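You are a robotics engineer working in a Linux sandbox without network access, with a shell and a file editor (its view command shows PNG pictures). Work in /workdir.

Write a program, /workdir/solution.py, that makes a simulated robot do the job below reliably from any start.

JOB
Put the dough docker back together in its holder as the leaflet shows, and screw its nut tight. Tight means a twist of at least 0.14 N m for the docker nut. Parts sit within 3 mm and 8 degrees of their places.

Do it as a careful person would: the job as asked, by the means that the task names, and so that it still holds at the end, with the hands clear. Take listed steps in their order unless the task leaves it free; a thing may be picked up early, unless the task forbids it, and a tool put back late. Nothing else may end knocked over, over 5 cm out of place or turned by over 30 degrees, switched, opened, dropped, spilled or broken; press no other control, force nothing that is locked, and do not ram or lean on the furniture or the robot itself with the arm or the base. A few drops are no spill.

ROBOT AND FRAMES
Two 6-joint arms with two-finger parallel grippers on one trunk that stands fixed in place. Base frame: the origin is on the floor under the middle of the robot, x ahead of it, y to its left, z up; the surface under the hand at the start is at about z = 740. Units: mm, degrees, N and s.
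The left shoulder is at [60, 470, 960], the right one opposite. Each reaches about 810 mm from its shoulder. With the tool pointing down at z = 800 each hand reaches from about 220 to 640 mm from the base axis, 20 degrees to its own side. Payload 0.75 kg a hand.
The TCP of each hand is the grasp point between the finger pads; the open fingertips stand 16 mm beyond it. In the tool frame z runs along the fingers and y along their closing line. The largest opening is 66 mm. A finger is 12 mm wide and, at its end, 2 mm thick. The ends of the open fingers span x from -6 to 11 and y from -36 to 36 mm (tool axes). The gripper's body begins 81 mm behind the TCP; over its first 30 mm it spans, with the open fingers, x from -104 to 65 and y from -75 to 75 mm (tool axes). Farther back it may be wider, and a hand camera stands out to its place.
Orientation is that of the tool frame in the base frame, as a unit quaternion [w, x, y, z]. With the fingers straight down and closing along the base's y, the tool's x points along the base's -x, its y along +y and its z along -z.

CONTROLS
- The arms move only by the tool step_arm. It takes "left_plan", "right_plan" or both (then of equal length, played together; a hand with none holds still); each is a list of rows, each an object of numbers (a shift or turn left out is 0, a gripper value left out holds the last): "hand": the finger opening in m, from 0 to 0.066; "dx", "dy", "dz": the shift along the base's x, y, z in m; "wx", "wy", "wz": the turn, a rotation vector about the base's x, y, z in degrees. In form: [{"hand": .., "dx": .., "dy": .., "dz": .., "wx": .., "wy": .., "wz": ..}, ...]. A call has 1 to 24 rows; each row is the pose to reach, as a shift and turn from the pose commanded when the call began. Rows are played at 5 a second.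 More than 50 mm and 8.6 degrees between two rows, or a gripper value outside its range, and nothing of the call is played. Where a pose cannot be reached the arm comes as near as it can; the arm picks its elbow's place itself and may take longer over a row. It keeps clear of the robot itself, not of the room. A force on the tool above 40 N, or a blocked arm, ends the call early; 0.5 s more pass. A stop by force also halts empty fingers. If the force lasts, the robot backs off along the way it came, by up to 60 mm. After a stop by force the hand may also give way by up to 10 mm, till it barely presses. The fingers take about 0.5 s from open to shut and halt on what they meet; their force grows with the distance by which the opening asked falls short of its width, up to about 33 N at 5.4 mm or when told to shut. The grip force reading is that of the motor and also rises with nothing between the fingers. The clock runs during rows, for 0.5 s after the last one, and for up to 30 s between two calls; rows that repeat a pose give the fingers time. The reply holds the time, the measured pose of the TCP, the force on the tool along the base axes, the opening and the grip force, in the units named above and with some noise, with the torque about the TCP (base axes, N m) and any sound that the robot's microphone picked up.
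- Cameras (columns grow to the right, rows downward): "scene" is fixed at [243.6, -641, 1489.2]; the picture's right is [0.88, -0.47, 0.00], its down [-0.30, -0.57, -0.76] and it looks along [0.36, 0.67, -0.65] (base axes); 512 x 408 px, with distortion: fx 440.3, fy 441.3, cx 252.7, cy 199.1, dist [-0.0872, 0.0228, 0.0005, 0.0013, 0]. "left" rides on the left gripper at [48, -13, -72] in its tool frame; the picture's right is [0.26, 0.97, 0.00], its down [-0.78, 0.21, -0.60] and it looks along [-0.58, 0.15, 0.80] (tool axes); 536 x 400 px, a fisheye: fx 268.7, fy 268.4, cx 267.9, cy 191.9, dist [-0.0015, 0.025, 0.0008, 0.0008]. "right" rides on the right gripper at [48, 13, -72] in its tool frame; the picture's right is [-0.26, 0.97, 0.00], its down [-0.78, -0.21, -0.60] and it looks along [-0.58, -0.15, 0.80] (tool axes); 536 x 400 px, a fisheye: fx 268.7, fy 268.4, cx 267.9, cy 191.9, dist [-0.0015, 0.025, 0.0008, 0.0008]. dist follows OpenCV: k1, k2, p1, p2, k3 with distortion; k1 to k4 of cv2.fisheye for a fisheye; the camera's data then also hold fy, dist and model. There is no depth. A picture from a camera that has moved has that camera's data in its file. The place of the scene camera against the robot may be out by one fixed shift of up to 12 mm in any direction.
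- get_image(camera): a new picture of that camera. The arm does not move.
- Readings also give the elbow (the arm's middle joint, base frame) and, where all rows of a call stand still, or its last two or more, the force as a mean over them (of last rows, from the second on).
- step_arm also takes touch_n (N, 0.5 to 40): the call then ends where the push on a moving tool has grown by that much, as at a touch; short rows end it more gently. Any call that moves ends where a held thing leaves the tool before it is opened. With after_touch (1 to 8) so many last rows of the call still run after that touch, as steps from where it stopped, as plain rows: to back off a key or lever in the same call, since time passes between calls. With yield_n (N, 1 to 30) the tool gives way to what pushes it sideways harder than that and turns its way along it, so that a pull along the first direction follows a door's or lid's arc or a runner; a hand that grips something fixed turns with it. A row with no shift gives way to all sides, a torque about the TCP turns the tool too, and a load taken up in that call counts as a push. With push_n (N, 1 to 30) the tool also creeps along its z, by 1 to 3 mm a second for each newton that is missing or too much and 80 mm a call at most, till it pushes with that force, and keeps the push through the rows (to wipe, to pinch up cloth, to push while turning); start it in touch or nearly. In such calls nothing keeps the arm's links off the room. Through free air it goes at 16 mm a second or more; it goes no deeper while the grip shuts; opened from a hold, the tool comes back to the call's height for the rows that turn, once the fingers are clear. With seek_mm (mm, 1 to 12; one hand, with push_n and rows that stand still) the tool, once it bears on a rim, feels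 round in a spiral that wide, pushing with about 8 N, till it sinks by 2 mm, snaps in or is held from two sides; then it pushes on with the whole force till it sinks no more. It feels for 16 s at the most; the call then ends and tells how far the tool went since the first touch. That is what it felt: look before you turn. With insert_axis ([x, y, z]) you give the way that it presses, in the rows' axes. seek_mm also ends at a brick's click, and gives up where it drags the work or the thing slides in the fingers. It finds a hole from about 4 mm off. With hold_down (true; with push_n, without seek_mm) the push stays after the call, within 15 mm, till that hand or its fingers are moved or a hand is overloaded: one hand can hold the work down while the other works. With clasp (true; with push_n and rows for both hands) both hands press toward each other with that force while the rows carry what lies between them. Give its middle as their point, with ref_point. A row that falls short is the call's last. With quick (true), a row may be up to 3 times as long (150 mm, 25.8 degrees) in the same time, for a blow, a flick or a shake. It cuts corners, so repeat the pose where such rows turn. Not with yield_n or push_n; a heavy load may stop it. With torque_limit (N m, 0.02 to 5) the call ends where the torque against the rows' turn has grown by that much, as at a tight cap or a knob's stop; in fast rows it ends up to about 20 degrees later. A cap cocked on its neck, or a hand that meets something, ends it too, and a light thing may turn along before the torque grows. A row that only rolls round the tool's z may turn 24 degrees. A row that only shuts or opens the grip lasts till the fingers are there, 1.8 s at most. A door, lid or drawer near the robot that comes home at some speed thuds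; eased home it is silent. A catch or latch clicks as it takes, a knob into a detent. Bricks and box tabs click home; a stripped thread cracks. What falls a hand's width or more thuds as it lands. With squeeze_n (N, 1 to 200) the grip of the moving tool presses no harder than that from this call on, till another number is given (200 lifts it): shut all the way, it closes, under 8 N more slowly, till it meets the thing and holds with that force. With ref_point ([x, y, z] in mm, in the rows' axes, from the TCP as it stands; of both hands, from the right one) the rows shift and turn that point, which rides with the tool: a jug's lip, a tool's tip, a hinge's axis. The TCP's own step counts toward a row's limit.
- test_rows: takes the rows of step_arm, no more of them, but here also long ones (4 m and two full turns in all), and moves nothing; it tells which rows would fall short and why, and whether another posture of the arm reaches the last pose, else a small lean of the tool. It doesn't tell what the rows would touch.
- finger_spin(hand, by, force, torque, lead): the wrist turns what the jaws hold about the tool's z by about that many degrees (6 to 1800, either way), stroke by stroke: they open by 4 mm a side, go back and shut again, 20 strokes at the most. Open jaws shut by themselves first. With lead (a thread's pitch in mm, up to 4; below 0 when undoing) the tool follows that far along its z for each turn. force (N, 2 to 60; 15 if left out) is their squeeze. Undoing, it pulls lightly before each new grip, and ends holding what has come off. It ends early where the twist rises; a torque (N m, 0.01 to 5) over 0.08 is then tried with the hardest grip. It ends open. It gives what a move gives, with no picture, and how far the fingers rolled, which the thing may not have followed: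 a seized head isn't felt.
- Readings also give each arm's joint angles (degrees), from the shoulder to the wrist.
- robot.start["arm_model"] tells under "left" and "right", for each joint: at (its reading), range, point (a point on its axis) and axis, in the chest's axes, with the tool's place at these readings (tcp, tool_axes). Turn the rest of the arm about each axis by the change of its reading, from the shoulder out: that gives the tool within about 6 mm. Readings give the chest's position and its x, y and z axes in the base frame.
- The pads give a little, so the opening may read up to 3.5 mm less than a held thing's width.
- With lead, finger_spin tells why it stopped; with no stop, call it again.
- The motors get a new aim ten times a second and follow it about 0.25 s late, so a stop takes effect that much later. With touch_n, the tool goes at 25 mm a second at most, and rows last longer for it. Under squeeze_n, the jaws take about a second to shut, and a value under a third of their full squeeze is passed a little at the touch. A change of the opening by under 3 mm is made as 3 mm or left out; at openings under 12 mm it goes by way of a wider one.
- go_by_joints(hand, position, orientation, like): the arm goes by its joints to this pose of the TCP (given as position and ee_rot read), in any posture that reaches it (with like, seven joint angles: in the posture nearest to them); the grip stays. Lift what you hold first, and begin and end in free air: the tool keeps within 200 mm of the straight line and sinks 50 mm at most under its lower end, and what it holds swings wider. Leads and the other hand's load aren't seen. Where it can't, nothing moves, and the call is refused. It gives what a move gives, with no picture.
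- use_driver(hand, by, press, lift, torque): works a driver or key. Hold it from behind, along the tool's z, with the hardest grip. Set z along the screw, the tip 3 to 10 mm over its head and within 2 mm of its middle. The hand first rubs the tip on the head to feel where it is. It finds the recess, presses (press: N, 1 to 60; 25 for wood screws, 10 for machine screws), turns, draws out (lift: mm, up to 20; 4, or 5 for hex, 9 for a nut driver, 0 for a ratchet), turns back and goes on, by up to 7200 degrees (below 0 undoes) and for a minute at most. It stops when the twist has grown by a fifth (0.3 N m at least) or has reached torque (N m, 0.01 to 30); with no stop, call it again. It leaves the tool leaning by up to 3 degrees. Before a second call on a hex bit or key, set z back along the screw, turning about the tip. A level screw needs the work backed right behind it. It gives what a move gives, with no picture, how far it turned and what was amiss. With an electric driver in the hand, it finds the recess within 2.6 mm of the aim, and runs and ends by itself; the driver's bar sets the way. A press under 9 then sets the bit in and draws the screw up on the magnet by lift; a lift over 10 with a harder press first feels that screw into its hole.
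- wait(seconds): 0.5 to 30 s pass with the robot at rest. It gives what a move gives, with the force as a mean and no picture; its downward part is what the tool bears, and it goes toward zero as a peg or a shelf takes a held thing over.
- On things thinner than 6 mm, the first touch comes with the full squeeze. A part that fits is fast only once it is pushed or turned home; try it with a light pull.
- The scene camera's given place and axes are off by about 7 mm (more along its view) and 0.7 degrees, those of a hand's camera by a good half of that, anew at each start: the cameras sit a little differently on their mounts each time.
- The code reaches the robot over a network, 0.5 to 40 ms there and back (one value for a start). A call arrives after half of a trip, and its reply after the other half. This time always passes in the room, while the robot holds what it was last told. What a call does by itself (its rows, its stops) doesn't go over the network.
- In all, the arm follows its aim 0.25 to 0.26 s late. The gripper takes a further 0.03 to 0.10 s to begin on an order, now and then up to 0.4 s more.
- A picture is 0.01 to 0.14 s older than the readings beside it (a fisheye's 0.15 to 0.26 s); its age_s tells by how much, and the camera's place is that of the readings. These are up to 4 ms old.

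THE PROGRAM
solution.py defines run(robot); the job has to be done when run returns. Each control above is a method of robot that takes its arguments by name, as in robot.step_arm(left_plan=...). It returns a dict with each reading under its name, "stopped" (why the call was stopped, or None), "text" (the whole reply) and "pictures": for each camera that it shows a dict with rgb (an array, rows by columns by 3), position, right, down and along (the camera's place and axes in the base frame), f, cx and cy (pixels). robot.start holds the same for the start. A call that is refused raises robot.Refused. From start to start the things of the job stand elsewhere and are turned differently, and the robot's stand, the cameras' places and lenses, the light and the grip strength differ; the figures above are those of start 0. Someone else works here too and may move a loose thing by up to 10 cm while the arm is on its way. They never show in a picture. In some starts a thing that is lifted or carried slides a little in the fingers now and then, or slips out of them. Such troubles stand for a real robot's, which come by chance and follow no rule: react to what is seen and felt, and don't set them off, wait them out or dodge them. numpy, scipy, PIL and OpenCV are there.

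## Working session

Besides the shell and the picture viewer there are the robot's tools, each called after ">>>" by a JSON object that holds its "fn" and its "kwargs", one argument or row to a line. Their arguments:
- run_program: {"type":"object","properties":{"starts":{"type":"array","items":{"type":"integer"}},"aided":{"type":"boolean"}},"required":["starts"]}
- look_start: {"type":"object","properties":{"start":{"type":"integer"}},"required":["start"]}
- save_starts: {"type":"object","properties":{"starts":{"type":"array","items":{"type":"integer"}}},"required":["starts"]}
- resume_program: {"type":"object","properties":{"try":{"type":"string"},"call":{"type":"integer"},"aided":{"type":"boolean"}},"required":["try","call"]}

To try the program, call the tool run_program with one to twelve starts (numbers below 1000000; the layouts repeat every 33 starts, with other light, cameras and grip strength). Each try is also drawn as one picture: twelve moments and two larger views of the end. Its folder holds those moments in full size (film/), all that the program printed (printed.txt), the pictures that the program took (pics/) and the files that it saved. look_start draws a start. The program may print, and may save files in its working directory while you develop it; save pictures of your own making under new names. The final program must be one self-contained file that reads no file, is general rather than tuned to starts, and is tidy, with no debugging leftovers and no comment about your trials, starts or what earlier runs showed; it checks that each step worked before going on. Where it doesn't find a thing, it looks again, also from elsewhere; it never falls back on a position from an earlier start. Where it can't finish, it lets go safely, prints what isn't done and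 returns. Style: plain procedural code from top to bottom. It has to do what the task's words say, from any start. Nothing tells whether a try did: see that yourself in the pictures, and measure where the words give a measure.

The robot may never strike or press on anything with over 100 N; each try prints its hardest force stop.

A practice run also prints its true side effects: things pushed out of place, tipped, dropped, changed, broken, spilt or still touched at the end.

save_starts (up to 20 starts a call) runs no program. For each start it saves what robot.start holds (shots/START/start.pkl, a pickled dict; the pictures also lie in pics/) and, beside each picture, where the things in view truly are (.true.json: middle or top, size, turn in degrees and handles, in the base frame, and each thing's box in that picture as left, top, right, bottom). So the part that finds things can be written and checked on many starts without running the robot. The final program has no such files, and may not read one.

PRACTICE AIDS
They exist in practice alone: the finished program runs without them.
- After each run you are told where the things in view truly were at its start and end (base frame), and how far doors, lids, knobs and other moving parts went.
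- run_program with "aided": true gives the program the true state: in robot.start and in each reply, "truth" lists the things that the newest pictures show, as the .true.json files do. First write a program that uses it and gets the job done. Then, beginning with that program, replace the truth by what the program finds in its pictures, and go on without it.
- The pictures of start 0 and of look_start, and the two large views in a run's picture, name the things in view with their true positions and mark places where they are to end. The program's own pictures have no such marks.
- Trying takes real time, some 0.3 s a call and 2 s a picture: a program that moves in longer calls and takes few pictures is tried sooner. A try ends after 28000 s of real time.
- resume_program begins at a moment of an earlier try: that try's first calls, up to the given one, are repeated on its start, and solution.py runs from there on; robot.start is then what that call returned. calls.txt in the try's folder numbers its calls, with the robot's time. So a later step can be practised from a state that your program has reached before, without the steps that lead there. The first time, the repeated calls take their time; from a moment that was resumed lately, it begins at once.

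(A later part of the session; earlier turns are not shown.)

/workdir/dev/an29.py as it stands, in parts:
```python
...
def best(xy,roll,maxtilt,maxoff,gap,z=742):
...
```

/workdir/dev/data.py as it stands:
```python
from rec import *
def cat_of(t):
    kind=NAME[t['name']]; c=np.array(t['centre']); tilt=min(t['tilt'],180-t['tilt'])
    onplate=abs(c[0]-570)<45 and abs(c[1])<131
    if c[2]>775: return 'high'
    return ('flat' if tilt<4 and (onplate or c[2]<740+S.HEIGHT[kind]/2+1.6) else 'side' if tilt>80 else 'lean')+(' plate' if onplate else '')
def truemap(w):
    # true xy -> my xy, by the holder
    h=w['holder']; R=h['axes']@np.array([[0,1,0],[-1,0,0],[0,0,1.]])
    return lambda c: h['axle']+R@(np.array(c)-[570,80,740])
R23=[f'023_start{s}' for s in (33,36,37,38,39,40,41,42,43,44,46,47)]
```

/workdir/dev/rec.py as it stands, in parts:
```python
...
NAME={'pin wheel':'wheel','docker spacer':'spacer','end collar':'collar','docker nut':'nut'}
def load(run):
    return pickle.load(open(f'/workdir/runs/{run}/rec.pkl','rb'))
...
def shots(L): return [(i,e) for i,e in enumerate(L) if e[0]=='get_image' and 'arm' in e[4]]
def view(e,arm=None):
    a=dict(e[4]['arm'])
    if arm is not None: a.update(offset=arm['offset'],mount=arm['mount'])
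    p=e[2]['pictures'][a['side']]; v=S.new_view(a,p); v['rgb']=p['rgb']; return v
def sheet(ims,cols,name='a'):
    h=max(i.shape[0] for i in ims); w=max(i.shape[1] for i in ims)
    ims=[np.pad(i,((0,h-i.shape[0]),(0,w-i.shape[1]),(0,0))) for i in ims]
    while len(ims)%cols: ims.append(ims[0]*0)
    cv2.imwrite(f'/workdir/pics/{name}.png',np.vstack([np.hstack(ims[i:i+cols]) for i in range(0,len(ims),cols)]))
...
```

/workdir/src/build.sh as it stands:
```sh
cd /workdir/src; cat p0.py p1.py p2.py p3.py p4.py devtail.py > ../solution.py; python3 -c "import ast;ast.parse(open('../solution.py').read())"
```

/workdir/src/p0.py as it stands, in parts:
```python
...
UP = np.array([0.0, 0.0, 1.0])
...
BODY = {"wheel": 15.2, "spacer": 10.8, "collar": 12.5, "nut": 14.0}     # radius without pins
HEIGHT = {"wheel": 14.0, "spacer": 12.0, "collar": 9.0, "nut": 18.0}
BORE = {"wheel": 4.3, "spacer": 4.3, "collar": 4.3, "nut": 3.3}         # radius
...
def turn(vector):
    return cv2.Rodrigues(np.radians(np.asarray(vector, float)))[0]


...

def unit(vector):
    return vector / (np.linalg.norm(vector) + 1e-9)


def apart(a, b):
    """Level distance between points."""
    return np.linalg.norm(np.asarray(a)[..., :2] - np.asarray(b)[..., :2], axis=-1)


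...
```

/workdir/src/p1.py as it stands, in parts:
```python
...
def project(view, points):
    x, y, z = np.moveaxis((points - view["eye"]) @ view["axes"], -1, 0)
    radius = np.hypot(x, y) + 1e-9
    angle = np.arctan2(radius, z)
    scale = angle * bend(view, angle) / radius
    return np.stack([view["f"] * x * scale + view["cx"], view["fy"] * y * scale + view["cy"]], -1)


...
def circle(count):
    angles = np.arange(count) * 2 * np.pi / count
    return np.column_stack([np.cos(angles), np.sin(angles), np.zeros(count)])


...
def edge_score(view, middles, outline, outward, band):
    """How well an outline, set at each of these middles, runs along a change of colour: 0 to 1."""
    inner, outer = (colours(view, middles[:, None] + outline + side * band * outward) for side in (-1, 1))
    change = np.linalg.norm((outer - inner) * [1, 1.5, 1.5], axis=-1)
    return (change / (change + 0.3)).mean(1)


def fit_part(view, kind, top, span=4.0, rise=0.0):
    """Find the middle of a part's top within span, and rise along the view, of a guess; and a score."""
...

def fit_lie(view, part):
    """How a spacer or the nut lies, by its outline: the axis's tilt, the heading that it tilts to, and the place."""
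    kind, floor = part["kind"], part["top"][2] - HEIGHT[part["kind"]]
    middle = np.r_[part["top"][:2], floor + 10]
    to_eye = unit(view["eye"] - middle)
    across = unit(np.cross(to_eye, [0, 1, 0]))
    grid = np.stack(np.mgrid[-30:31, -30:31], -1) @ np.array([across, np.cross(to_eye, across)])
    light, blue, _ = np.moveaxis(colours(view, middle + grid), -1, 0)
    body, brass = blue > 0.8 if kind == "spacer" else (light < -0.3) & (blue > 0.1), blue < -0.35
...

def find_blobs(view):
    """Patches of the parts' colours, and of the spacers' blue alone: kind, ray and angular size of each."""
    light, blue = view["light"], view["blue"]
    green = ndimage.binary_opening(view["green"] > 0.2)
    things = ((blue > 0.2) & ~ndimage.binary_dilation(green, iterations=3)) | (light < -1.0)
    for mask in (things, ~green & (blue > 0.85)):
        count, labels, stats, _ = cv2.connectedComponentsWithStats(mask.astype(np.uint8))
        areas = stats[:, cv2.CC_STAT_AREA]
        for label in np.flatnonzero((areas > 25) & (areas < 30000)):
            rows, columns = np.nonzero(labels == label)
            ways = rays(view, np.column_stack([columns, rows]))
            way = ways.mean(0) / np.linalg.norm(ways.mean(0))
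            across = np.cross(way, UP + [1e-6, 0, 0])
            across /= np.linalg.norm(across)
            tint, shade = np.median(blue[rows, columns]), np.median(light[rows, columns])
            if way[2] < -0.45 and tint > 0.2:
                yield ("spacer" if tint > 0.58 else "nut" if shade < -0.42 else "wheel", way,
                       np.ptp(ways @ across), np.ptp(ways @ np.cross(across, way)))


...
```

```bash
cd /workdir && cat src/p4.py; cat src/devtail.py; cat src/short.py src/xdrop.py
```

```text
# ---------------------------------------------------------------- at the axle

def over_axle(world, lean):
    """Tool axes for the work at the axle; they leave a held wheel's pins square with the frame."""
    arm, holder = world["arms"]["left"], world["holder"]
    square = np.degrees(np.arctan2(holder["axes"][1, 0], holder["axes"][0, 0])) + 15
    toward = bearing(arm, holder["axle"]) + 8
    return leaning(arm, toward + (square - toward) % 30, lean)


def note_tip(world, view):
    """Follow the axle's tip, as the frame has some play in the holder."""
    tip, contrast = find_tip(view, world["tip"], 3.5 if world["contrast"] else 9.0)
    if contrast > max(0.15, 0.7 * world["contrast"]):
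        world["tip"], world["contrast"] = tip, max(contrast, world["contrast"])


def find_axle(robot, world):
    """Measure the axle's foot and tip from the posture in which parts go on it."""
    arm, holder = world["arms"]["left"], world["holder"]
    axes = over_axle(world, 26)
    for aside in ((-25, -20), (-30, 20), (-45, 0)):
        if travel(robot, world, arm, holder["axle"] + [*aside, AXLE_TIP - TABLE + 50], axes, gap=OPEN):
            axle, quality = fit_flange(look(robot, arm), holder["axle"])
            if quality > 0.5:
                holder["axle"], world["tip"] = axle, np.r_[axle[:2], AXLE_TIP]
                for height in (30, -35):
                    move(robot, arm, tips_at(arm, world["tip"] + height * UP, axes), axes, step=10)
                note_tip(world, look(robot, arm))
                move(robot, arm, tips_at(arm, world["tip"] + 35 * UP, axes), axes, step=12)
                return True
    return False


def carry_point(arm, foot, axes):
    """Where the tool must be for the held part's underside to be at foot."""
    return foot + HEIGHT[arm["load"]["kind"]] * UP - axes @ arm["load"]["top"]


def load_level(arm):
    point, axes = pose(arm)
    return (point + axes @ arm["load"]["top"])[2] - HEIGHT[arm["load"]["kind"]]


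def line_up(robot, world, axes, aside):
    """Hold the part just over the axle's tip, or aside of it. Returns whether it is still held."""
    arm = world["arms"]["left"]
    move(robot, arm, carry_point(arm, world["tip"] + aside + 13 * UP, axes), axes, step=5)
    if holding(arm):
        refit_load(look(robot, arm), arm)
        settle(robot, arm, carry_point(arm, world["tip"] + aside + 10 * UP, axes), axes, within=0.9)
    return holding(arm)


def sink(robot, world, axes, aside, level, step):
    """Lower the held part along the axle toward a level; returns the level that it came to."""
    arm = world["arms"]["left"]
    foot = np.r_[(world["tip"] + aside)[:2], level]
    move(robot, arm, carry_point(arm, foot, axes), axes, step=step, pressing=True, touch_n=18)
    return load_level(arm)


def inspect(robot, world, swing):
    """A slanting view of the whole axle."""
    arm = world["arms"]["left"]
    heading = bearing(arm, world["tip"]) + swing
    travel(robot, world, arm, world["tip"] + turn(heading * UP) @ [-105, 0, 42], leaning(arm, heading, 46), gap=OPEN)
    view = look(robot, arm)
    remember(world, view)
    return view


def on_top(view, world, kind, level):
    """Whether this kind of part shows on the axle just over a level."""
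    share = (level - FLANGE) / (AXLE_TIP - FLANGE)
    foot = np.r_[((1 - share) * world["holder"]["axle"] + share * world["tip"])[:2], level]
    ring = circle(24)[circle(24) @ (view["eye"] - foot) > 0] * 0.75 * BODY[kind]
    points = np.vstack([foot + ring + height * HEIGHT[kind] * UP for height in (1.0, 0.6)])
    shade = np.median(colours(view, points)[:, :2], axis=0)
    return min(SHADES, key=lambda other: np.linalg.norm(shade - SHADES[other])) == kind


def stack(robot, world, level):
    """Slide the held part down the axle toward this level and let it go there."""
    arm = world["arms"]["left"]
    kind, axes = arm["load"]["kind"], over_axle(world, arm["load"]["lean"])
    if not travel(robot, world, arm, carry_point(arm, world["tip"] + 30 * UP, axes), axes):
        return
    for aside in np.vstack([np.zeros((2, 3)), 2.5 * circle(4)]):
        if not holding(arm) or not line_up(robot, world, axes, aside):
            break
        if sink(robot, world, axes, aside, max(level - 1, AXLE_TIP - 20), 3.5) < AXLE_TIP - 11 and holding(arm):
            sink(robot, world, axes, aside, max(level - 1, AXLE_TIP - 44 - GRIP[kind]), 4.5)
            let_go(robot, arm, kind)
            note_tip(world, look(robot, arm))
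            break
    move(robot, arm, tips_at(arm, world["tip"] + 35 * UP, axes), axes, step=10)


def stroke(robot, arm, centre, degrees, step, **options):
    """Turn the hand about the upright through a point, counterclockwise from above for degrees over 0."""
    (point, axes), path = pose(arm), [arm["joints"]]
    for angle in np.linspace(0, degrees, int(abs(degrees) / step) + 2)[1:]:
        about = turn(angle * UP)
        joints = inverse(arm, centre + about @ np.r_[(point - centre)[:2], 0], about @ axes, path[-1])
        path.append(path[-1] if joints is None else joints)
    return follow(robot, arm, path[1:], **options)


def start_nut(robot, world):
    """Set the held nut on the thread and give it a first turn."""
    arm = world["arms"]["left"]
    axes = leaning(arm, bearing(arm, world["tip"]) + 30, arm["load"]["lean"])
    if not travel(robot, world, arm, carry_point(arm, world["tip"] + 28 * UP, axes), axes):
        return
    levels = []     # the first touch is beside the bore, to feel how high the tip is
    for aside in np.vstack([6.5 * axes[:, 1], np.zeros((2, 3)), 1.6 * circle(6)]):
        if not holding(arm) or not line_up(robot, world, axes, aside):
            break
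        levels.append(sink(robot, world, axes, aside, AXLE_TIP - 10, 2.5))
        DBG['nutlevels'] = levels
        if holding(arm) and levels[-1] < levels[0] - 1.8:
            centre = np.r_[world["tip"][:2], pose(arm)[0][2] - 4]
            stroke(robot, arm, centre, -20, 4, pressing=True)
            let_go(robot, arm, "nut")
            break
    move(robot, arm, tips_at(arm, world["tip"] + 35 * UP, axes), axes, step=10)


def tighten(robot, world):
    """Screw the nut down stroke by stroke till it resists with the twist asked for."""
    arm, lean, sweep = world["arms"]["left"], 44, 48
    top = world["tip"] + 15 * UP
    axes = leaning(arm, bearing(arm, top) + 8 + sweep, lean)
    stops = []
    travel(robot, world, arm, top + 25 * UP, axes, gap=opening("nut"))
    for count in range(STROKES):
        move(robot, arm, top - 4 * UP, axes, step=12)
        settle(robot, arm, top - 4 * UP, axes, within=2.0)
        near_end = any(stops[-3:])
        if count % 4 == 0 or near_end:
            seen, quality = fit_part(look(robot, arm), "nut", top, span=6, rise=6)
            if quality < 0.4:
                return False
            top[2] = seen[2]
        set_gap(robot, arm, 0, squeeze_n=200)
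        if not -6 < arm["gap"] - WIDTH["nut"] < 2:
            return False
        reply = stroke(robot, arm, top - 7 * UP, -sweep, 2 if near_end else 5, pressing=True, torque_limit=TWIST)
        DBG.setdefault('strokes', []).append((count, top[2], reply['stopped'], reply['left_wrist_force'], reply['left_wrist_torque'], pose(arm)[0] - top, tr(LOG[-1][2], 'nut', top)))
        set_gap(robot, arm, opening("nut"))
        stops.append("torque" in (reply["stopped"] or ""))
        if sum(stops[-6:]) >= 3:
            return count * sweep > 1080     # it has run down the thread, and isn't just jammed
    return False


def assemble(robot, world):
    """Do the steps in order. Returns what is left undone, or None."""
    if not get_bearings(robot, world) or not find_axle(robot, world):
        return "all of it: the holder and its axle were not found"
    arm, level = world["arms"]["left"], FLANGE
    for number, kind in enumerate(ORDER):
        for _ in range(5):
            if not fetch(robot, world, kind):
                return "no %s could be picked up; not fitted: %s" % (kind, ", ".join(ORDER[number:]))
            if kind == "nut":
                level = AXLE_TIP - 3
                start_nut(robot, world)
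            else:
                stack(robot, world, level)
            world["holder"]["level"] = level + HEIGHT[kind]
            if holding(arm):
                set_down(robot, world, arm)
            elif any(on_top(inspect(robot, world, swing), world, kind, level) for swing in (20, 40)):
                break
        else:
            return "the %s would not go on the axle; not fitted: %s" % (kind, ", ".join(ORDER[number:]))
        level += HEIGHT[kind]
    tight = tighten(robot, world)
    move(robot, arm, pose(arm)[0] + 45 * UP - 20 * pose(arm)[1][:, 2], gap=OPEN, step=10)
    return None if tight else "the nut is not tight"


def run(robot):
    arms = {side: new_arm(robot.start, side) for side in ("left", "right")}
    world = {"arms": arms, "holder": None, "parts": [], "tip": None, "contrast": 0.0}
    DBG.update(arms=arms, world=world)
    undone = assemble(robot, world)
    for arm in arms.values():
        if holding(arm):
            set_down(robot, world, arm)
        park(robot, world, arm)
    print("Not done: " + undone if undone else "The docker is assembled and its nut is tight.")


# ---- development recorder
_run = run
LOG = []
class _Rec:
    def __init__(s, robot): s.r = robot; s.start = robot.start; s.Refused = robot.Refused
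    def __getattr__(s, name):
        f = getattr(s.r, name)
        def g(**kw):
            import sys
            fr = sys._getframe(1); names = []
            while fr and fr.f_code.co_name != 'run': names.append(fr.f_code.co_name); fr = fr.f_back
            r = f(**kw); LOG.append((name, kw, r, '<'.join(names), {})); return r
        return g
DBG = {}
def tr(r, kind, near):
    c = [t for t in r.get('truth', []) if kind in t['name']]
    if not c: return None
    t = min(c, key=lambda t: apart(t['centre'], near)); return t['centre'], t['tilt'], t['yaw']
_look = look
def look(robot, arm):
    v = _look(robot, arm)
    if LOG: LOG[-1][4]['arm'] = {k: (x.copy() if hasattr(x, 'copy') else x) for k, x in arm.items()}
    return v
_follow = follow
def follow(robot, arm, path, **kw):
    before = arm['joints'].copy(); r = _follow(robot, arm, path, **kw)
    LOG[-1][4]['follow'] = (arm['side'], before, np.array(path), arm['joints'].copy(), kw, forward(arm, path[-1])[0], pose(arm)[0]); return r
def run(robot):
    import pickle
    try: _run(_Rec(robot))
    finally: pickle.dump((robot.start, LOG, DBG), open('rec.pkl', 'wb'))
STROKES = 2
# dev: statistics of where dropped parts land
_follow0 = follow
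RNG = np.random.default_rng()
def follow(robot, arm, path, gap=None, **kw):
    if DBG.get('dropnow') and arm['load']:
        DBG['dropnow'] = False
        k = int(RNG.integers(max(1, len(path) // 4), len(path) + 1))
        aim = arm['joints'] + arm['play']; o, oa, _ = forward(dict(arm, offset=0), aim); rows = []
        path = list(path)[:min(k + 2, 22)] ; path += [path[-1]] * 2
        for n, q in enumerate(path):
            p, a, _ = forward(dict(arm, offset=0), q)
            rows.append(dict(zip(("dx", "dy", "dz", "wx", "wy", "wz"), np.r_[(p - o) / 1000, turn_of(a @ oa.T)].tolist())))
            if n >= k - 1: rows[-1]['hand'] = 0.05
        r = robot.step_arm(left_plan=rows); note(arm, r); arm['play'] = np.zeros(6)
        DBG.setdefault('drops', []).append([arm['load']['kind'], forward(arm, path[min(k, len(path) - 1)])[0], len(LOG)]); arm['load'] = None
        return r
    return _follow0(robot, arm, path, gap=gap, **kw)
def assemble(robot, world):
    if not get_bearings(robot, world) or not find_axle(robot, world): return 'x'
    arm = world['arms']['left']
    for kind in ['wheel', 'spacer', 'wheel', 'spacer', 'collar', 'nut'] * 6:
        if max(e[2].get('time', 0) for e in LOG) > 560: break
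        if not any(p['kind'] == kind and any(plan_grip(world, a, p) for a in world['arms'].values()) for p in world['parts']): continue
        if not fetch(robot, world, kind): continue
        before = robot.get_image(camera='scene')['truth']
        axes = over_axle(world, arm['load']['lean'])
        DBG['dropnow'] = True
        travel(robot, world, arm, carry_point(arm, world['tip'] + 30 * UP, axes), axes)
        DBG['dropnow'] = False
        robot.wait(seconds=2)
        if arm['load']: set_down(robot, world, arm); continue
        travel(robot, world, arm, [400, 120, 990], leaning(arm, -25, 30), gap=OPEN); remember(world, look(robot, arm))
        DBG['drops'][-1] += [before, robot.get_image(camera='scene')['truth'], LOG[-2][2]['truth']]
    DBG['final'] = len(LOG)
    survey(robot, world, (0, 0, 0))
```

```bash
cd /workdir && cat dev/rec.py dev/an45.py dev/an46.py; cat dev/an46b.py; ls; ls /tmp/an46.pkl
```

```text
import sys,pickle,json,importlib,numpy as np,cv2
sys.path.insert(0,'/workdir'); np.set_printoptions(precision=1,suppress=True,linewidth=220)
import solution as S
NAME={'pin wheel':'wheel','docker spacer':'spacer','end collar':'collar','docker nut':'nut'}
def load(run):
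    return pickle.load(open(f'/workdir/runs/{run}/rec.pkl','rb'))
def truth(s):
    T={}
    for c in('scene','left','right'):
        for t in json.load(open(f'/workdir/shots/{s%33}/pics/000_{c}.true.json'))['things']:
            if t['name'] in NAME: T[tuple(t['centre'])]=NAME[t['name']]
    return [(k,np.array([p[0],p[1],740+S.HEIGHT[k]])) for p,k in T.items()]
def shots(L): return [(i,e) for i,e in enumerate(L) if e[0]=='get_image' and 'arm' in e[4]]
def view(e,arm=None):
    a=dict(e[4]['arm'])
    if arm is not None: a.update(offset=arm['offset'],mount=arm['mount'])
    p=e[2]['pictures'][a['side']]; v=S.new_view(a,p); v['rgb']=p['rgb']; return v
def sheet(ims,cols,name='a'):
    h=max(i.shape[0] for i in ims); w=max(i.shape[1] for i in ims)
    ims=[np.pad(i,((0,h-i.shape[0]),(0,w-i.shape[1]),(0,0))) for i in ims]
    while len(ims)%cols: ims.append(ims[0]*0)
    cv2.imwrite(f'/workdir/pics/{name}.png',np.vstack([np.hstack(ims[i:i+cols]) for i in range(0,len(ims),cols)]))
def bgr(e,sc=1,text='',crop=None):
    im=list(e[2]['pictures'].values())[0]['rgb'][:,:,::-1].copy()
    if crop: im=im[crop[1]:crop[3],crop[0]:crop[2]]
    im=cv2.resize(im,None,fx=sc,fy=sc,interpolation=cv2.INTER_CUBIC if sc>1 else cv2.INTER_AREA)
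    cv2.putText(im,text,(3,14),0,0.5,(0,255,255),1); return im
from data import *
ims=[]
for run in R23:
    st,L,D=load(run); m=truemap(D['world']); best={}
    for i,e in shots(L):
        a=e[4]['arm']
        for t in e[2]['truth']:
            if t['name'] in NAME and NAME[t['name']]!='wheel' and t['centre'][2]<775 and (4<t['tilt']<176 or (t['tilt']>170 and 'nut' in t['name'])):
                p=e[2]['pictures'][a['side']]; r=np.linalg.norm(np.array(t['centre'])-p['position']); key=(t['name'],t['tilt']//10,t['centre'][0]//10,t['centre'][1]//10)
                if r<best.get(key,(230,))[0]: best[key]=(r,e,t)
    for r,e,t in best.values():
        v=view(e); c=S.project(v,m(t['centre'])); h=int(32*268/r)
        im=cv2.getRectSubPix(v['rgb'][:,:,::-1].copy(),(2*h,2*h),tuple(c.tolist())); im=cv2.resize(im,(190,190),interpolation=cv2.INTER_CUBIC)
        cv2.putText(im,'%s t%d z%d r%d'%(run[-2:],t['tilt'],t['centre'][2],r),(2,12),0,.45,(0,255,255),1); ims.append(im)
print(len(ims)); sheet(ims[:40],8)
from data import *
from multiprocessing import Pool
def one(run):
    st,L,D=load(run); m=truemap(D['world']); out=[]
    for k,(i,e) in enumerate(shots(L)):
        if 'look<look<pick' not in e[3] and 'set_down' not in e[3] and 'look<look<fetch' not in e[3]: continue
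        v=view(e); tip=v['tool']+v['tool_axes']@S.TIPS
        for t in e[2]['truth']:
            kind=NAME.get(t['name'])
            if kind not in('spacer','nut') or t['centre'][2]>775: continue
            c=m(t['centre'])
            if S.apart(c,tip)>22: continue
            fl=752 if 'plate' in cat_of(t) else 740
            top,_=S.fit_part(v,kind,np.r_[c[:2],fl+S.HEIGHT[kind]],span=12)
            F=S.fit_lie(v,{'kind':kind,'top':top})
            best={tl:max((f for f in F if f[1]==tl),key=lambda f:f[0]) for tl,_ in S.RESTS[kind]}
            out.append((run,k,e[4]['arm']['side'],kind,t['tilt'],t['centre'][2],{a:round(b[0]) for a,b in best.items()},S.apart(best[0][3],top),v['eye'][2]))
    return out
if __name__=='__main__':
    import os
    runs=[r for r in sorted(os.listdir('runs')) if r[:3] in('023','025','027')]
    with Pool(2) as p: R=sum(p.map(one,runs),[])
    pickle.dump(R,open('/tmp/an46.pkl','wb'))
import pickle,numpy as np
R=pickle.load(open('/tmp/an46.pkl','rb'))
for side in('left','right'):
  for kind in('spacer','nut'):
    x=[r for r in R if r[2]==side and r[3]==kind and (r[4]<4 or (kind=='spacer' and r[4]>176))]
    m=np.array([(max(v for k,v in r[6].items() if k)-r[6][0])/r[6][0] for r in x]); print(side,kind,len(x),'flat score',np.percentile([r[6][0] for r in x],[0,5,50]),'margin',np.percentile(m,[50,90,99,100]).round(2),'pos',np.percentile([r[7] for r in x],[50,95]).round(1))
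    for r,mm in zip(x,m):
        if mm>0.03: print('    ',r[:7])
print()
for r in R:
    if not(r[4]<25 or (r[3]=='spacer' and r[4]>155)): print(r[:7])
dev
pics
runs
shots
solution.py
src
start0
/tmp/an46.pkl
```

```bash
cd /workdir && cat dev/drops.py dev/brief.py dev/calls.py dev/show.py; python3 - <<'E'
import pickle
s=pickle.load(open('shots/0/start.pkl','rb'))
print(s['arm_model']['left']['range'], s['arm_model']['right']['range'])
E
```

```text
from rec import *
import glob
for run in sys.argv[1:]:
    st,L,D=load(run)
    for i,e in enumerate(L):
        r=e[2]
        if e[0]!='get_image' and r.get('stopped') and 'left the tool' in r['stopped']:
            h='left' if 'left_plan' in e[1] else 'right'
            # things off-upright or newly placed in following truths
            print(run,i,'t%d'%r['time'],h,e[3].replace('follow<','').replace('<assemble',''),np.array(r[h+'_position']),'gap %.1f'%r[h+'_finger_gap'], r['text'].split('heard: ')[1].split('\n')[0] if 'heard' in r['text'] else '')
from rec import *
# one line per phase
def phase(w):
    for k in('tighten','start_nut','inspect','stack','set_down','pick','search','park','find_axle','get_bearings','fetch'):
        if k in w.split('<'): return k
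    return w
def near(r,p):
    c=[t for t in r.get('truth',[]) if t['name'] in NAME]
    if not c: return ''
    t=min(c,key=lambda t:np.linalg.norm(np.array(t['centre'])-p)); return '%s(%d,%d,%d)t%d'%(NAME[t['name']][0],*t['centre'],t['tilt'])
st,L,D=load(sys.argv[1]); cur=None; line=''; sh=[k for k,e in shots(L)]
lo,hi=(int(sys.argv[2]),int(sys.argv[3])) if len(sys.argv)>2 else (0,9999)
for i,e in list(enumerate(L))[lo:hi]:
    ph=phase(e[3]); r=e[2]
    if e[0]=='get_image':
        if cur not in('get_bearings','tighten'): line+=' P%d'%sh.index(i)
        continue
    h='left' if 'left_plan' in e[1] else 'right'; p=np.array(r[h+'_position'])
    if ph!=cur: print(line); line='%d t%d %s %s'%(i,r['time'],h[0],ph); cur=ph
    if e[3].startswith('set_gap') and 'let_go' not in e[3] and ph!='tighten': line+=' gap%.1f %s'%(r[h+'_finger_gap'],near(r,p))
    if 'let_go' in e[3]: line+=' rel %s'%near(r,p)
    if 'sink' in e[3]: line+=' [%s>%s F%.0f]'%(near(L[i-1][2] if L[i-1][0]!='get_image' else L[i-2][2],p),near(r,p),r[h+'_wrist_force'][2])
    if r.get('stopped') and ph!='tighten': line+=' STOP%d(%s)'%(i,r['stopped'].split(':')[1][:22])
    if 'heard' in r['text']: line+=' HEARD(%s)'%r['text'].split('heard: ')[1].split('\n')[0]
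print(line)
from rec import *
st,L,D=load(sys.argv[1])
for i in range(int(sys.argv[2]),min(len(L),int(sys.argv[3]))):
    n,kw,r,w,d=L[i]
    if n=='get_image': print(i,'PIC',[j for j,(k,e) in enumerate(shots(L)) if k==i],w); continue
    h='left' if 'left_plan' in kw or kw.get('hand')=='left' else 'right'
    ex=[l for l in r['text'].split('\n') if not l.startswith(('left','right','chest','time','stops so'))]
    print(i,w.replace('follow<',''),h[0],len(kw.get(h+'_plan',[])),r['time'],r[h+'_position'],'F',r.get(h+'_mean force',r[h+'_wrist_force']),'T',r[h+'_wrist_torque'],r[h+'_finger_gap'],r[h+'_gripper_force'],ex or '')
from rec import *
st,L,D=load(sys.argv[1]); sh=shots(L); sc=float(sys.argv[3]); crop=None if sys.argv[4]=='-' else tuple(map(int,sys.argv[4].split(',')))
sheet([bgr(sh[int(k)][1],sc,f'{k} c{sh[int(k)][0]} '+sh[int(k)][1][3].replace('look<','')[:30],crop) for k in sys.argv[5:]],int(sys.argv[2]))
[[-175.0, 175.0], [-104.0, 70.0], [0.0, 0.0], [2.0, 178.0], [-175.0, 175.0], [-105.0, 126.0], [-175.0, 175.0]] [[-175.0, 175.0], [-104.0, 70.0], [0.0, 0.0], [2.0, 178.0], [-175.0, 175.0], [-105.0, 126.0], [-175.0, 175.0]]
```

```bash
cd /workdir && cat dev/data.py; ls runs | awk -F_ '{print $1}' | uniq -c | tail -12; cd dev && python3 an45.py
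```

```text
from rec import *
def cat_of(t):
    kind=NAME[t['name']]; c=np.array(t['centre']); tilt=min(t['tilt'],180-t['tilt'])
    onplate=abs(c[0]-570)<45 and abs(c[1])<131
    if c[2]>775: return 'high'
    return ('flat' if tilt<4 and (onplate or c[2]<740+S.HEIGHT[kind]/2+1.6) else 'side' if tilt>80 else 'lean')+(' plate' if onplate else '')
def truemap(w):
    # true xy -> my xy, by the holder
    h=w['holder']; R=h['axes']@np.array([[0,1,0],[-1,0,0],[0,0,1.]])
    return lambda c: h['axle']+R@(np.array(c)-[570,80,740])
R23=[f'023_start{s}' for s in (33,36,37,38,39,40,41,42,43,44,46,47)]
      1 016
      1 017
      4 018
      2 019
      1 020
     12 021
     12 022
     12 023
     10 024
      6 025
      3 026
     12 027
45
```

View /workdir/pics/a.png

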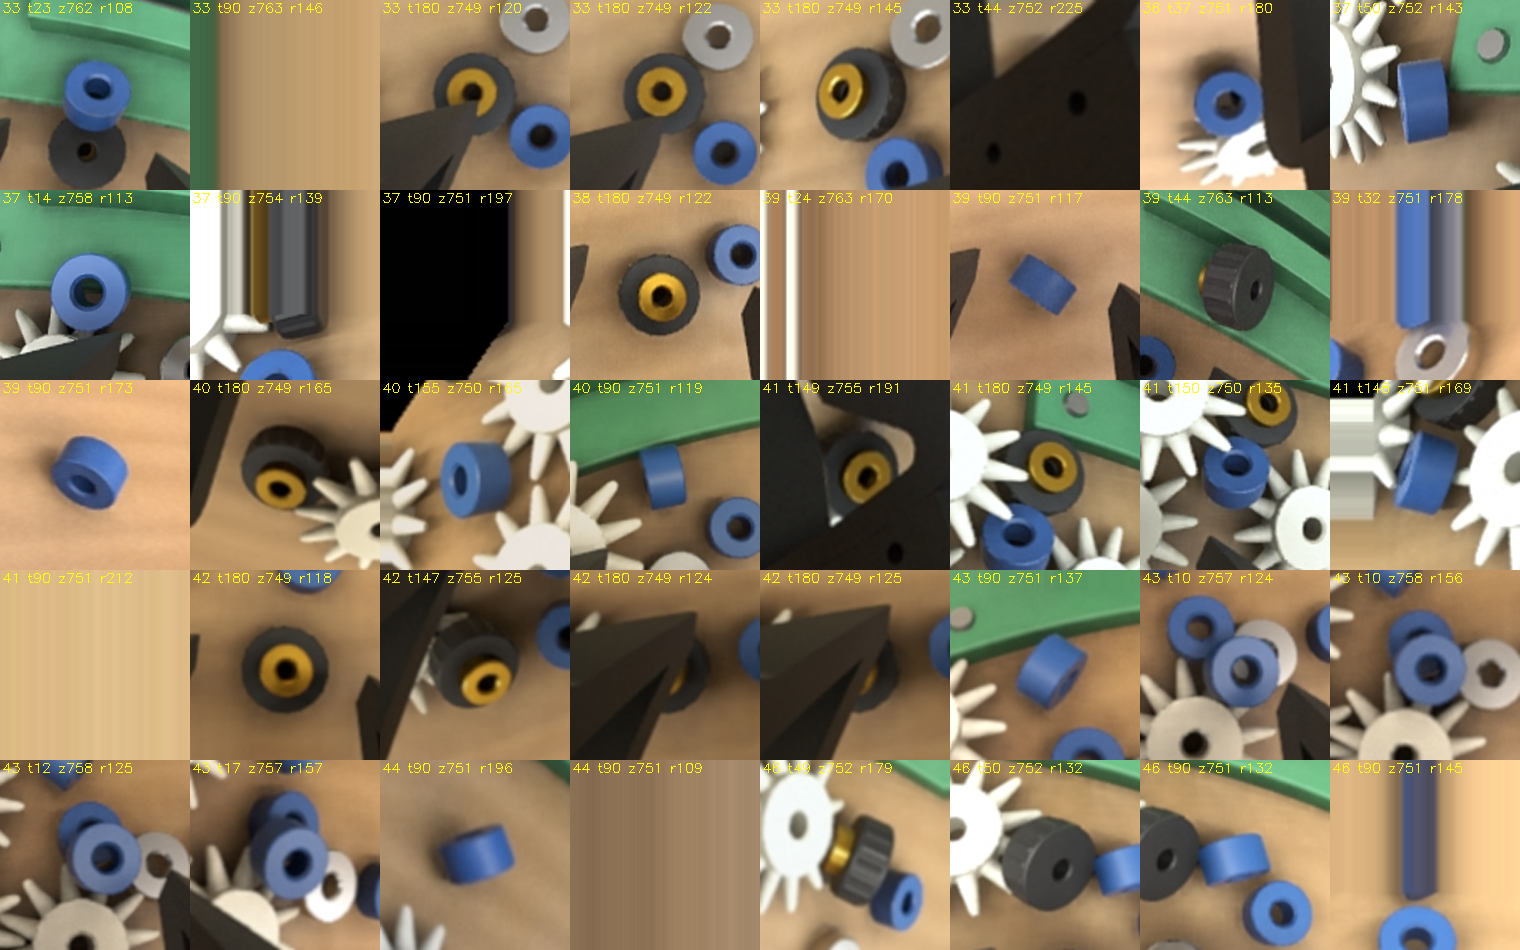

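```bash
cd /workdir && cp -r src src_027 && python3 - <<'E'
import re
s=open('src/p1.py').read()
a=s.index('def fit_lie'); b=s.index('def find_blobs')
new='''def middle_of(part):
    """The middle of the body of a spacer or the nut, however it lies."""
    kind, sine, cosine = part["kind"], np.hypot(*part["axis"][:2]), part["axis"][2]
    height = max(BODY[kind] * sine + 6 * abs(cosine), (BOSS * sine + 12 * cosine) * (kind == "nut"))
    return part["top"] + (height - HEIGHT[kind]) * UP


def outline_of(kind, axis, sight):
    """Points on the edges of a spacer or the nut as seen from a direction, and the way outward at each."""
    front = np.copysign(1, axis @ sight) * axis
    side = unit(np.cross(front, sight))
    ring = circle(30) @ np.array([side, np.cross(front, side), front])
    outward = unit(ring * (front @ sight) - np.outer(ring @ sight, front))
    points = [ring * BODY[kind] - np.outer(6 * np.sign(ring @ sight), front)]
    points += [way * side * BODY[kind] + np.outer([-4, 0, 4], front) for way in (-1, 1)]
    ways = [outward, np.outer([-1, -1, -1, 1, 1, 1], side)]
    if front @ sight > 0.4:
        boss = kind == "nut" and axis @ sight < 0
        for radius in (BORE[kind], BOSS)[:1 + boss]:
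            points.append(ring[::2] * radius + (6 + 6 * boss) * front)
            ways.append(outward[::2])
    return np.vstack(points), np.vstack(ways)


def fit_lie(view, part, all=False):
    """How a spacer or the nut lies: the place and the axis at which its edges fit best."""
    sight, fits = unit(view["eye"] - part["top"]), []
    for tilt in RESTS[part["kind"]]:
        for heading in range(0, 360, 10) if tilt % 180 else [0]:
            guess = dict(part, axis=turn(heading * UP) @ turn([0, tilt, 0]) @ UP)
            points, outward = outline_of(part["kind"], guess["axis"], sight)
            for span, step, band in ((7.5, 1.5, 1.1), (1.0, 0.5, 0.6)):
                x, y = np.mgrid[-span:span + 0.01:step, -span:span + 0.01:step].reshape(2, -1)
                shifts = np.column_stack([x, y, 0 * x])
                score = edge_score(view, middle_of(guess) + shifts, points, outward, band)
                guess["top"] = guess["top"] + shifts[score.argmax()]
            fits.append((score.max(), len(points), tilt, heading, guess["top"], guess["axis"]))
    return fits


'''
s=s[:a]+new+s[b:]
open('src/p1.py','w').write(s)
s=open('src/p0.py').read()
a=s.index('RESTS ='); b=s.index('PLATE =')
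s=s[:a]+'''BOSS = 7.0                  # radius of the brass boss under the nut's head
RESTS = {"spacer": (0, 90), "nut": (0, 47, 90, 180)}       # tilts at which a part can lie
'''+s[b:]
s=s.replace('''def unit(vector):
    return vector / (np.linalg.norm(vector) + 1e-9)''','''def unit(vectors):
    return vectors / (np.linalg.norm(vectors, axis=-1, keepdims=True) + 1e-9)''')
open('src/p0.py','w').write(s)
E
sh src/build.sh
cat > dev/an47.py <<'E'
from data import *
from multiprocessing import Pool
import time
def one(run):
    st,L,D=load(run); m=truemap(D['world']); out=[]
    for k,(i,e) in enumerate(shots(L)):
        if 'look<look<pick' not in e[3] and 'set_down' not in e[3] and 'look<look<fetch' not in e[3]: continue
        v=view(e); tip=v['tool']+v['tool_axes']@S.TIPS
        for t in e[2]['truth']:
            kind=NAME.get(t['name'])
            if kind not in('spacer','nut') or t['centre'][2]>775: continue
            c=m(t['centre'])
            flat=t['tilt']<4 or (kind=='spacer' and t['tilt']>176)
            if S.apart(c,tip)>(22 if flat else 45) or (flat and 'pick' not in e[3]): continue
            fl=752 if 'plate' in cat_of(t) else 740
            top,_=S.fit_part(v,kind,np.r_[c[:2],fl+S.HEIGHT[kind]],span=12)
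            t0=time.time(); F=S.fit_lie(v,{'kind':kind,'top':top}); t0=time.time()-t0
            cpx=S.project(v,top-4*S.UP); h=int(32*268/np.linalg.norm(top-v['eye']))
            im=cv2.getRectSubPix(v['rgb'][:,:,::-1].copy(),(2*h,2*h),tuple(cpx.tolist())); 
            vv={k:x for k,x in v.items() if k not in('rgb','light','blue','green')}
            out.append(dict(run=run,k=k,side=e[4]['arm']['side'],kind=kind,tilt=t['tilt'],z=t['centre'][2],F=F,top=top,im=im,cpx=cpx,h=h,view=vv,dt=t0,flat=flat,yaw=t['yaw']))
    return out
if __name__=='__main__':
    import os
    runs=[r for r in sorted(os.listdir('runs')) if r[:3] in('023','025','027')]
    with Pool(2) as p: R=sum(p.map(one,runs,1),[])
    pickle.dump(R,open('/tmp/an47.pkl','wb')); print(len(R),np.mean([r['dt'] for r in R]))
E
time PYTHONPATH=dev python3 dev/an47.py
```

```text
Traceback (most recent call last):
  File "/workdir/dev/an47.py", line 1, in <module>
    from data import *
  File "/workdir/dev/data.py", line 1, in <module>
    from rec import *
  File "/workdir/dev/rec.py", line 1, in <module>
    import sys,pickle,json,importlib,numpy as np,cv2
ModuleNotFoundError: No module named 'cv2'

real	0m0.177s
user	0m0.207s
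sys	0m0.017s
```

```bash
cd /workdir/dev && echo $PYTHONPATH; time python3 an47.py
```

```text
  File "/workdir/dev/an47.py", line 25, in <module>
    runs=[r for r in sorted(os.listdir('runs')) if r[:3] in('023','025','027')]
                            ~~~~~~~~~~^^^^^^^^
FileNotFoundError: [Errno 2] No such file or directory: 'runs'

real	0m0.634s
user	0m0.639s
sys	0m0.060s
```

```bash
cd /workdir && echo; time python3 dev/an47.py
```

```text
569 0.09308141857542765
real	0m41.049s
user	1m16.641s
sys	0m2.879s
```

```bash
cd /workdir && cat > dev/an47b.py <<'E'
from rec import *
R=pickle.load(open('/tmp/an47.pkl','rb'))
def rest(r):
    t=r['tilt']
    if r['kind']=='spacer': t=min(t,180-t); return 0 if t<20 else 90 if t>75 else -1
    return 0 if t<15 else 47 if 38<t<60 else 90 if 80<t<100 else 180 if t>168 else -1
for s0 in (0.0,0.2,0.3,0.35,0.4):
    print('s0',s0)
    for kind in('spacer','nut'):
        C={}
        for r in R:
            if r['kind']!=kind or rest(r)<0: continue
            f=max(r['F'],key=lambda f:(f[0]-s0)*f[1]); k=(rest(r),f[2]); C[k]=C.get(k,0)+1
        print('  ',kind,sorted(C.items()))
print('mean')
for kind in('spacer','nut'):
        C={}
        for r in R:
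            if r['kind']!=kind or rest(r)<0: continue
            f=max(r['F'],key=lambda f:f[0]); k=(rest(r),f[2]); C[k]=C.get(k,0)+1
        print('  ',kind,sorted(C.items()))
s0=0.3
for kind in('spacer','nut'):
  for side in('left','right'):
    m=np.array([max((f[0]-s0)*f[1] for f in r['F'] if f[2])-(r['F'][0][0]-s0)*r['F'][0][1] for r in R if r['kind']==kind and r['side']==side and r['flat']])
    print(kind,side,len(m),np.percentile(m,[0,50,90,99,100]))
  print(np.sort([max((f[0]-s0)*f[1] for f in r['F'] if f[2])-(r['F'][0][0]-s0)*r['F'][0][1] for r in R if r['kind']==kind and rest(r)>0]))
E
python3 dev/an47b.py
```

```text
s0 0.0
   spacer [((0, 0), 389), ((90, 90), 32)]
   nut [((0, 0), 111), ((0, 180), 11), ((47, 47), 3), ((47, 90), 2), ((180, 180), 15)]
s0 0.2
   spacer [((0, 0), 389), ((90, 90), 32)]
   nut [((0, 0), 122), ((47, 47), 3), ((47, 90), 2), ((180, 47), 4), ((180, 180), 11)]
s0 0.3
   spacer [((0, 0), 389), ((90, 90), 32)]
   nut [((0, 0), 122), ((47, 47), 3), ((47, 90), 2), ((180, 47), 2), ((180, 90), 2), ((180, 180), 11)]
s0 0.35
   spacer [((0, 0), 386), ((0, 90), 3), ((90, 90), 32)]
   nut [((0, 0), 122), ((47, 47), 4), ((47, 90), 1), ((180, 47), 1), ((180, 90), 3), ((180, 180), 11)]
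s0 0.4
   spacer [((0, 0), 386), ((0, 90), 3), ((90, 90), 32)]
   nut [((0, 0), 122), ((47, 47), 4), ((47, 90), 1), ((180, 47), 1), ((180, 90), 3), ((180, 180), 11)]
mean
   spacer [((0, 0), 385), ((0, 90), 4), ((90, 90), 32)]
   nut [((0, 0), 122), ((47, 47), 5), ((180, 47), 1), ((180, 90), 3), ((180, 180), 11)]
spacer left 263 [-18.1 -15.9 -14.5 -11.   -0.1]
spacer right 116 [-13.5  -9.5  -8.2  -7.4  -7.2]
[ 5.9  6.   6.3  6.4  6.5  6.6  6.7  6.7  7.1  7.1  7.2  7.2  7.3  7.3  7.3  7.3  7.4  7.4  7.4  7.4  7.7  7.7  7.9  8.4  9.4  9.4  9.5  9.7  9.8 10.  10.2 10.9]
nut left 62 [-10.2  -5.8  -4.4  -3.7  -2.9]
nut right 60 [-9.4 -7.4 -5.8 -4.1 -3.7]
[2.4 2.4 2.5 3.1 3.9 6.1 6.2 6.3 6.4 6.8 7.1 7.1 7.2 7.2 7.3 7.6 8.8 9.3 9.4 9.8]
```

```bash
cd /workdir && cat > dev/an47c.py <<'E'
from rec import *
R=pickle.load(open('/tmp/an47.pkl','rb')); ims=[]; seen=set()
for r in R:
    if r['flat']: continue
    key=(r['run'],r['kind'],round(r['tilt']/10),tuple((r['top'][:2]//15).astype(int)),round(r['view']['eye'][2]/25))
    if key in seen: continue
    seen.add(key)
    f=max(r['F'],key=lambda f:(f[0]-.25)*f[1]); part=dict(kind=r['kind'],top=f[4],axis=f[5]); v=r['view']
    pts,_=S.outline_of(r['kind'],f[5],S.unit(v['eye']-r['top'])); px=(S.project(v,S.middle_of(part)+pts)-r['cpx']+r['h']-.5+.5)*190/(2*r['h'])
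    im=cv2.resize(r['im'],(190,190),interpolation=cv2.INTER_CUBIC)
    for p in px: cv2.circle(im,tuple(np.round(p).astype(int).tolist()),1,(0,0,255),-1)
    cv2.putText(im,'%s t%d>%d h%d y%d'%(r['run'][-2:],r['tilt'],f[2],f[3],r['yaw']),(2,12),0,.45,(0,255,255),1); ims.append(im)
print(len(ims)); sheet(ims[:40],8)
E
python3 dev/an47c.py
```

```text
43
```

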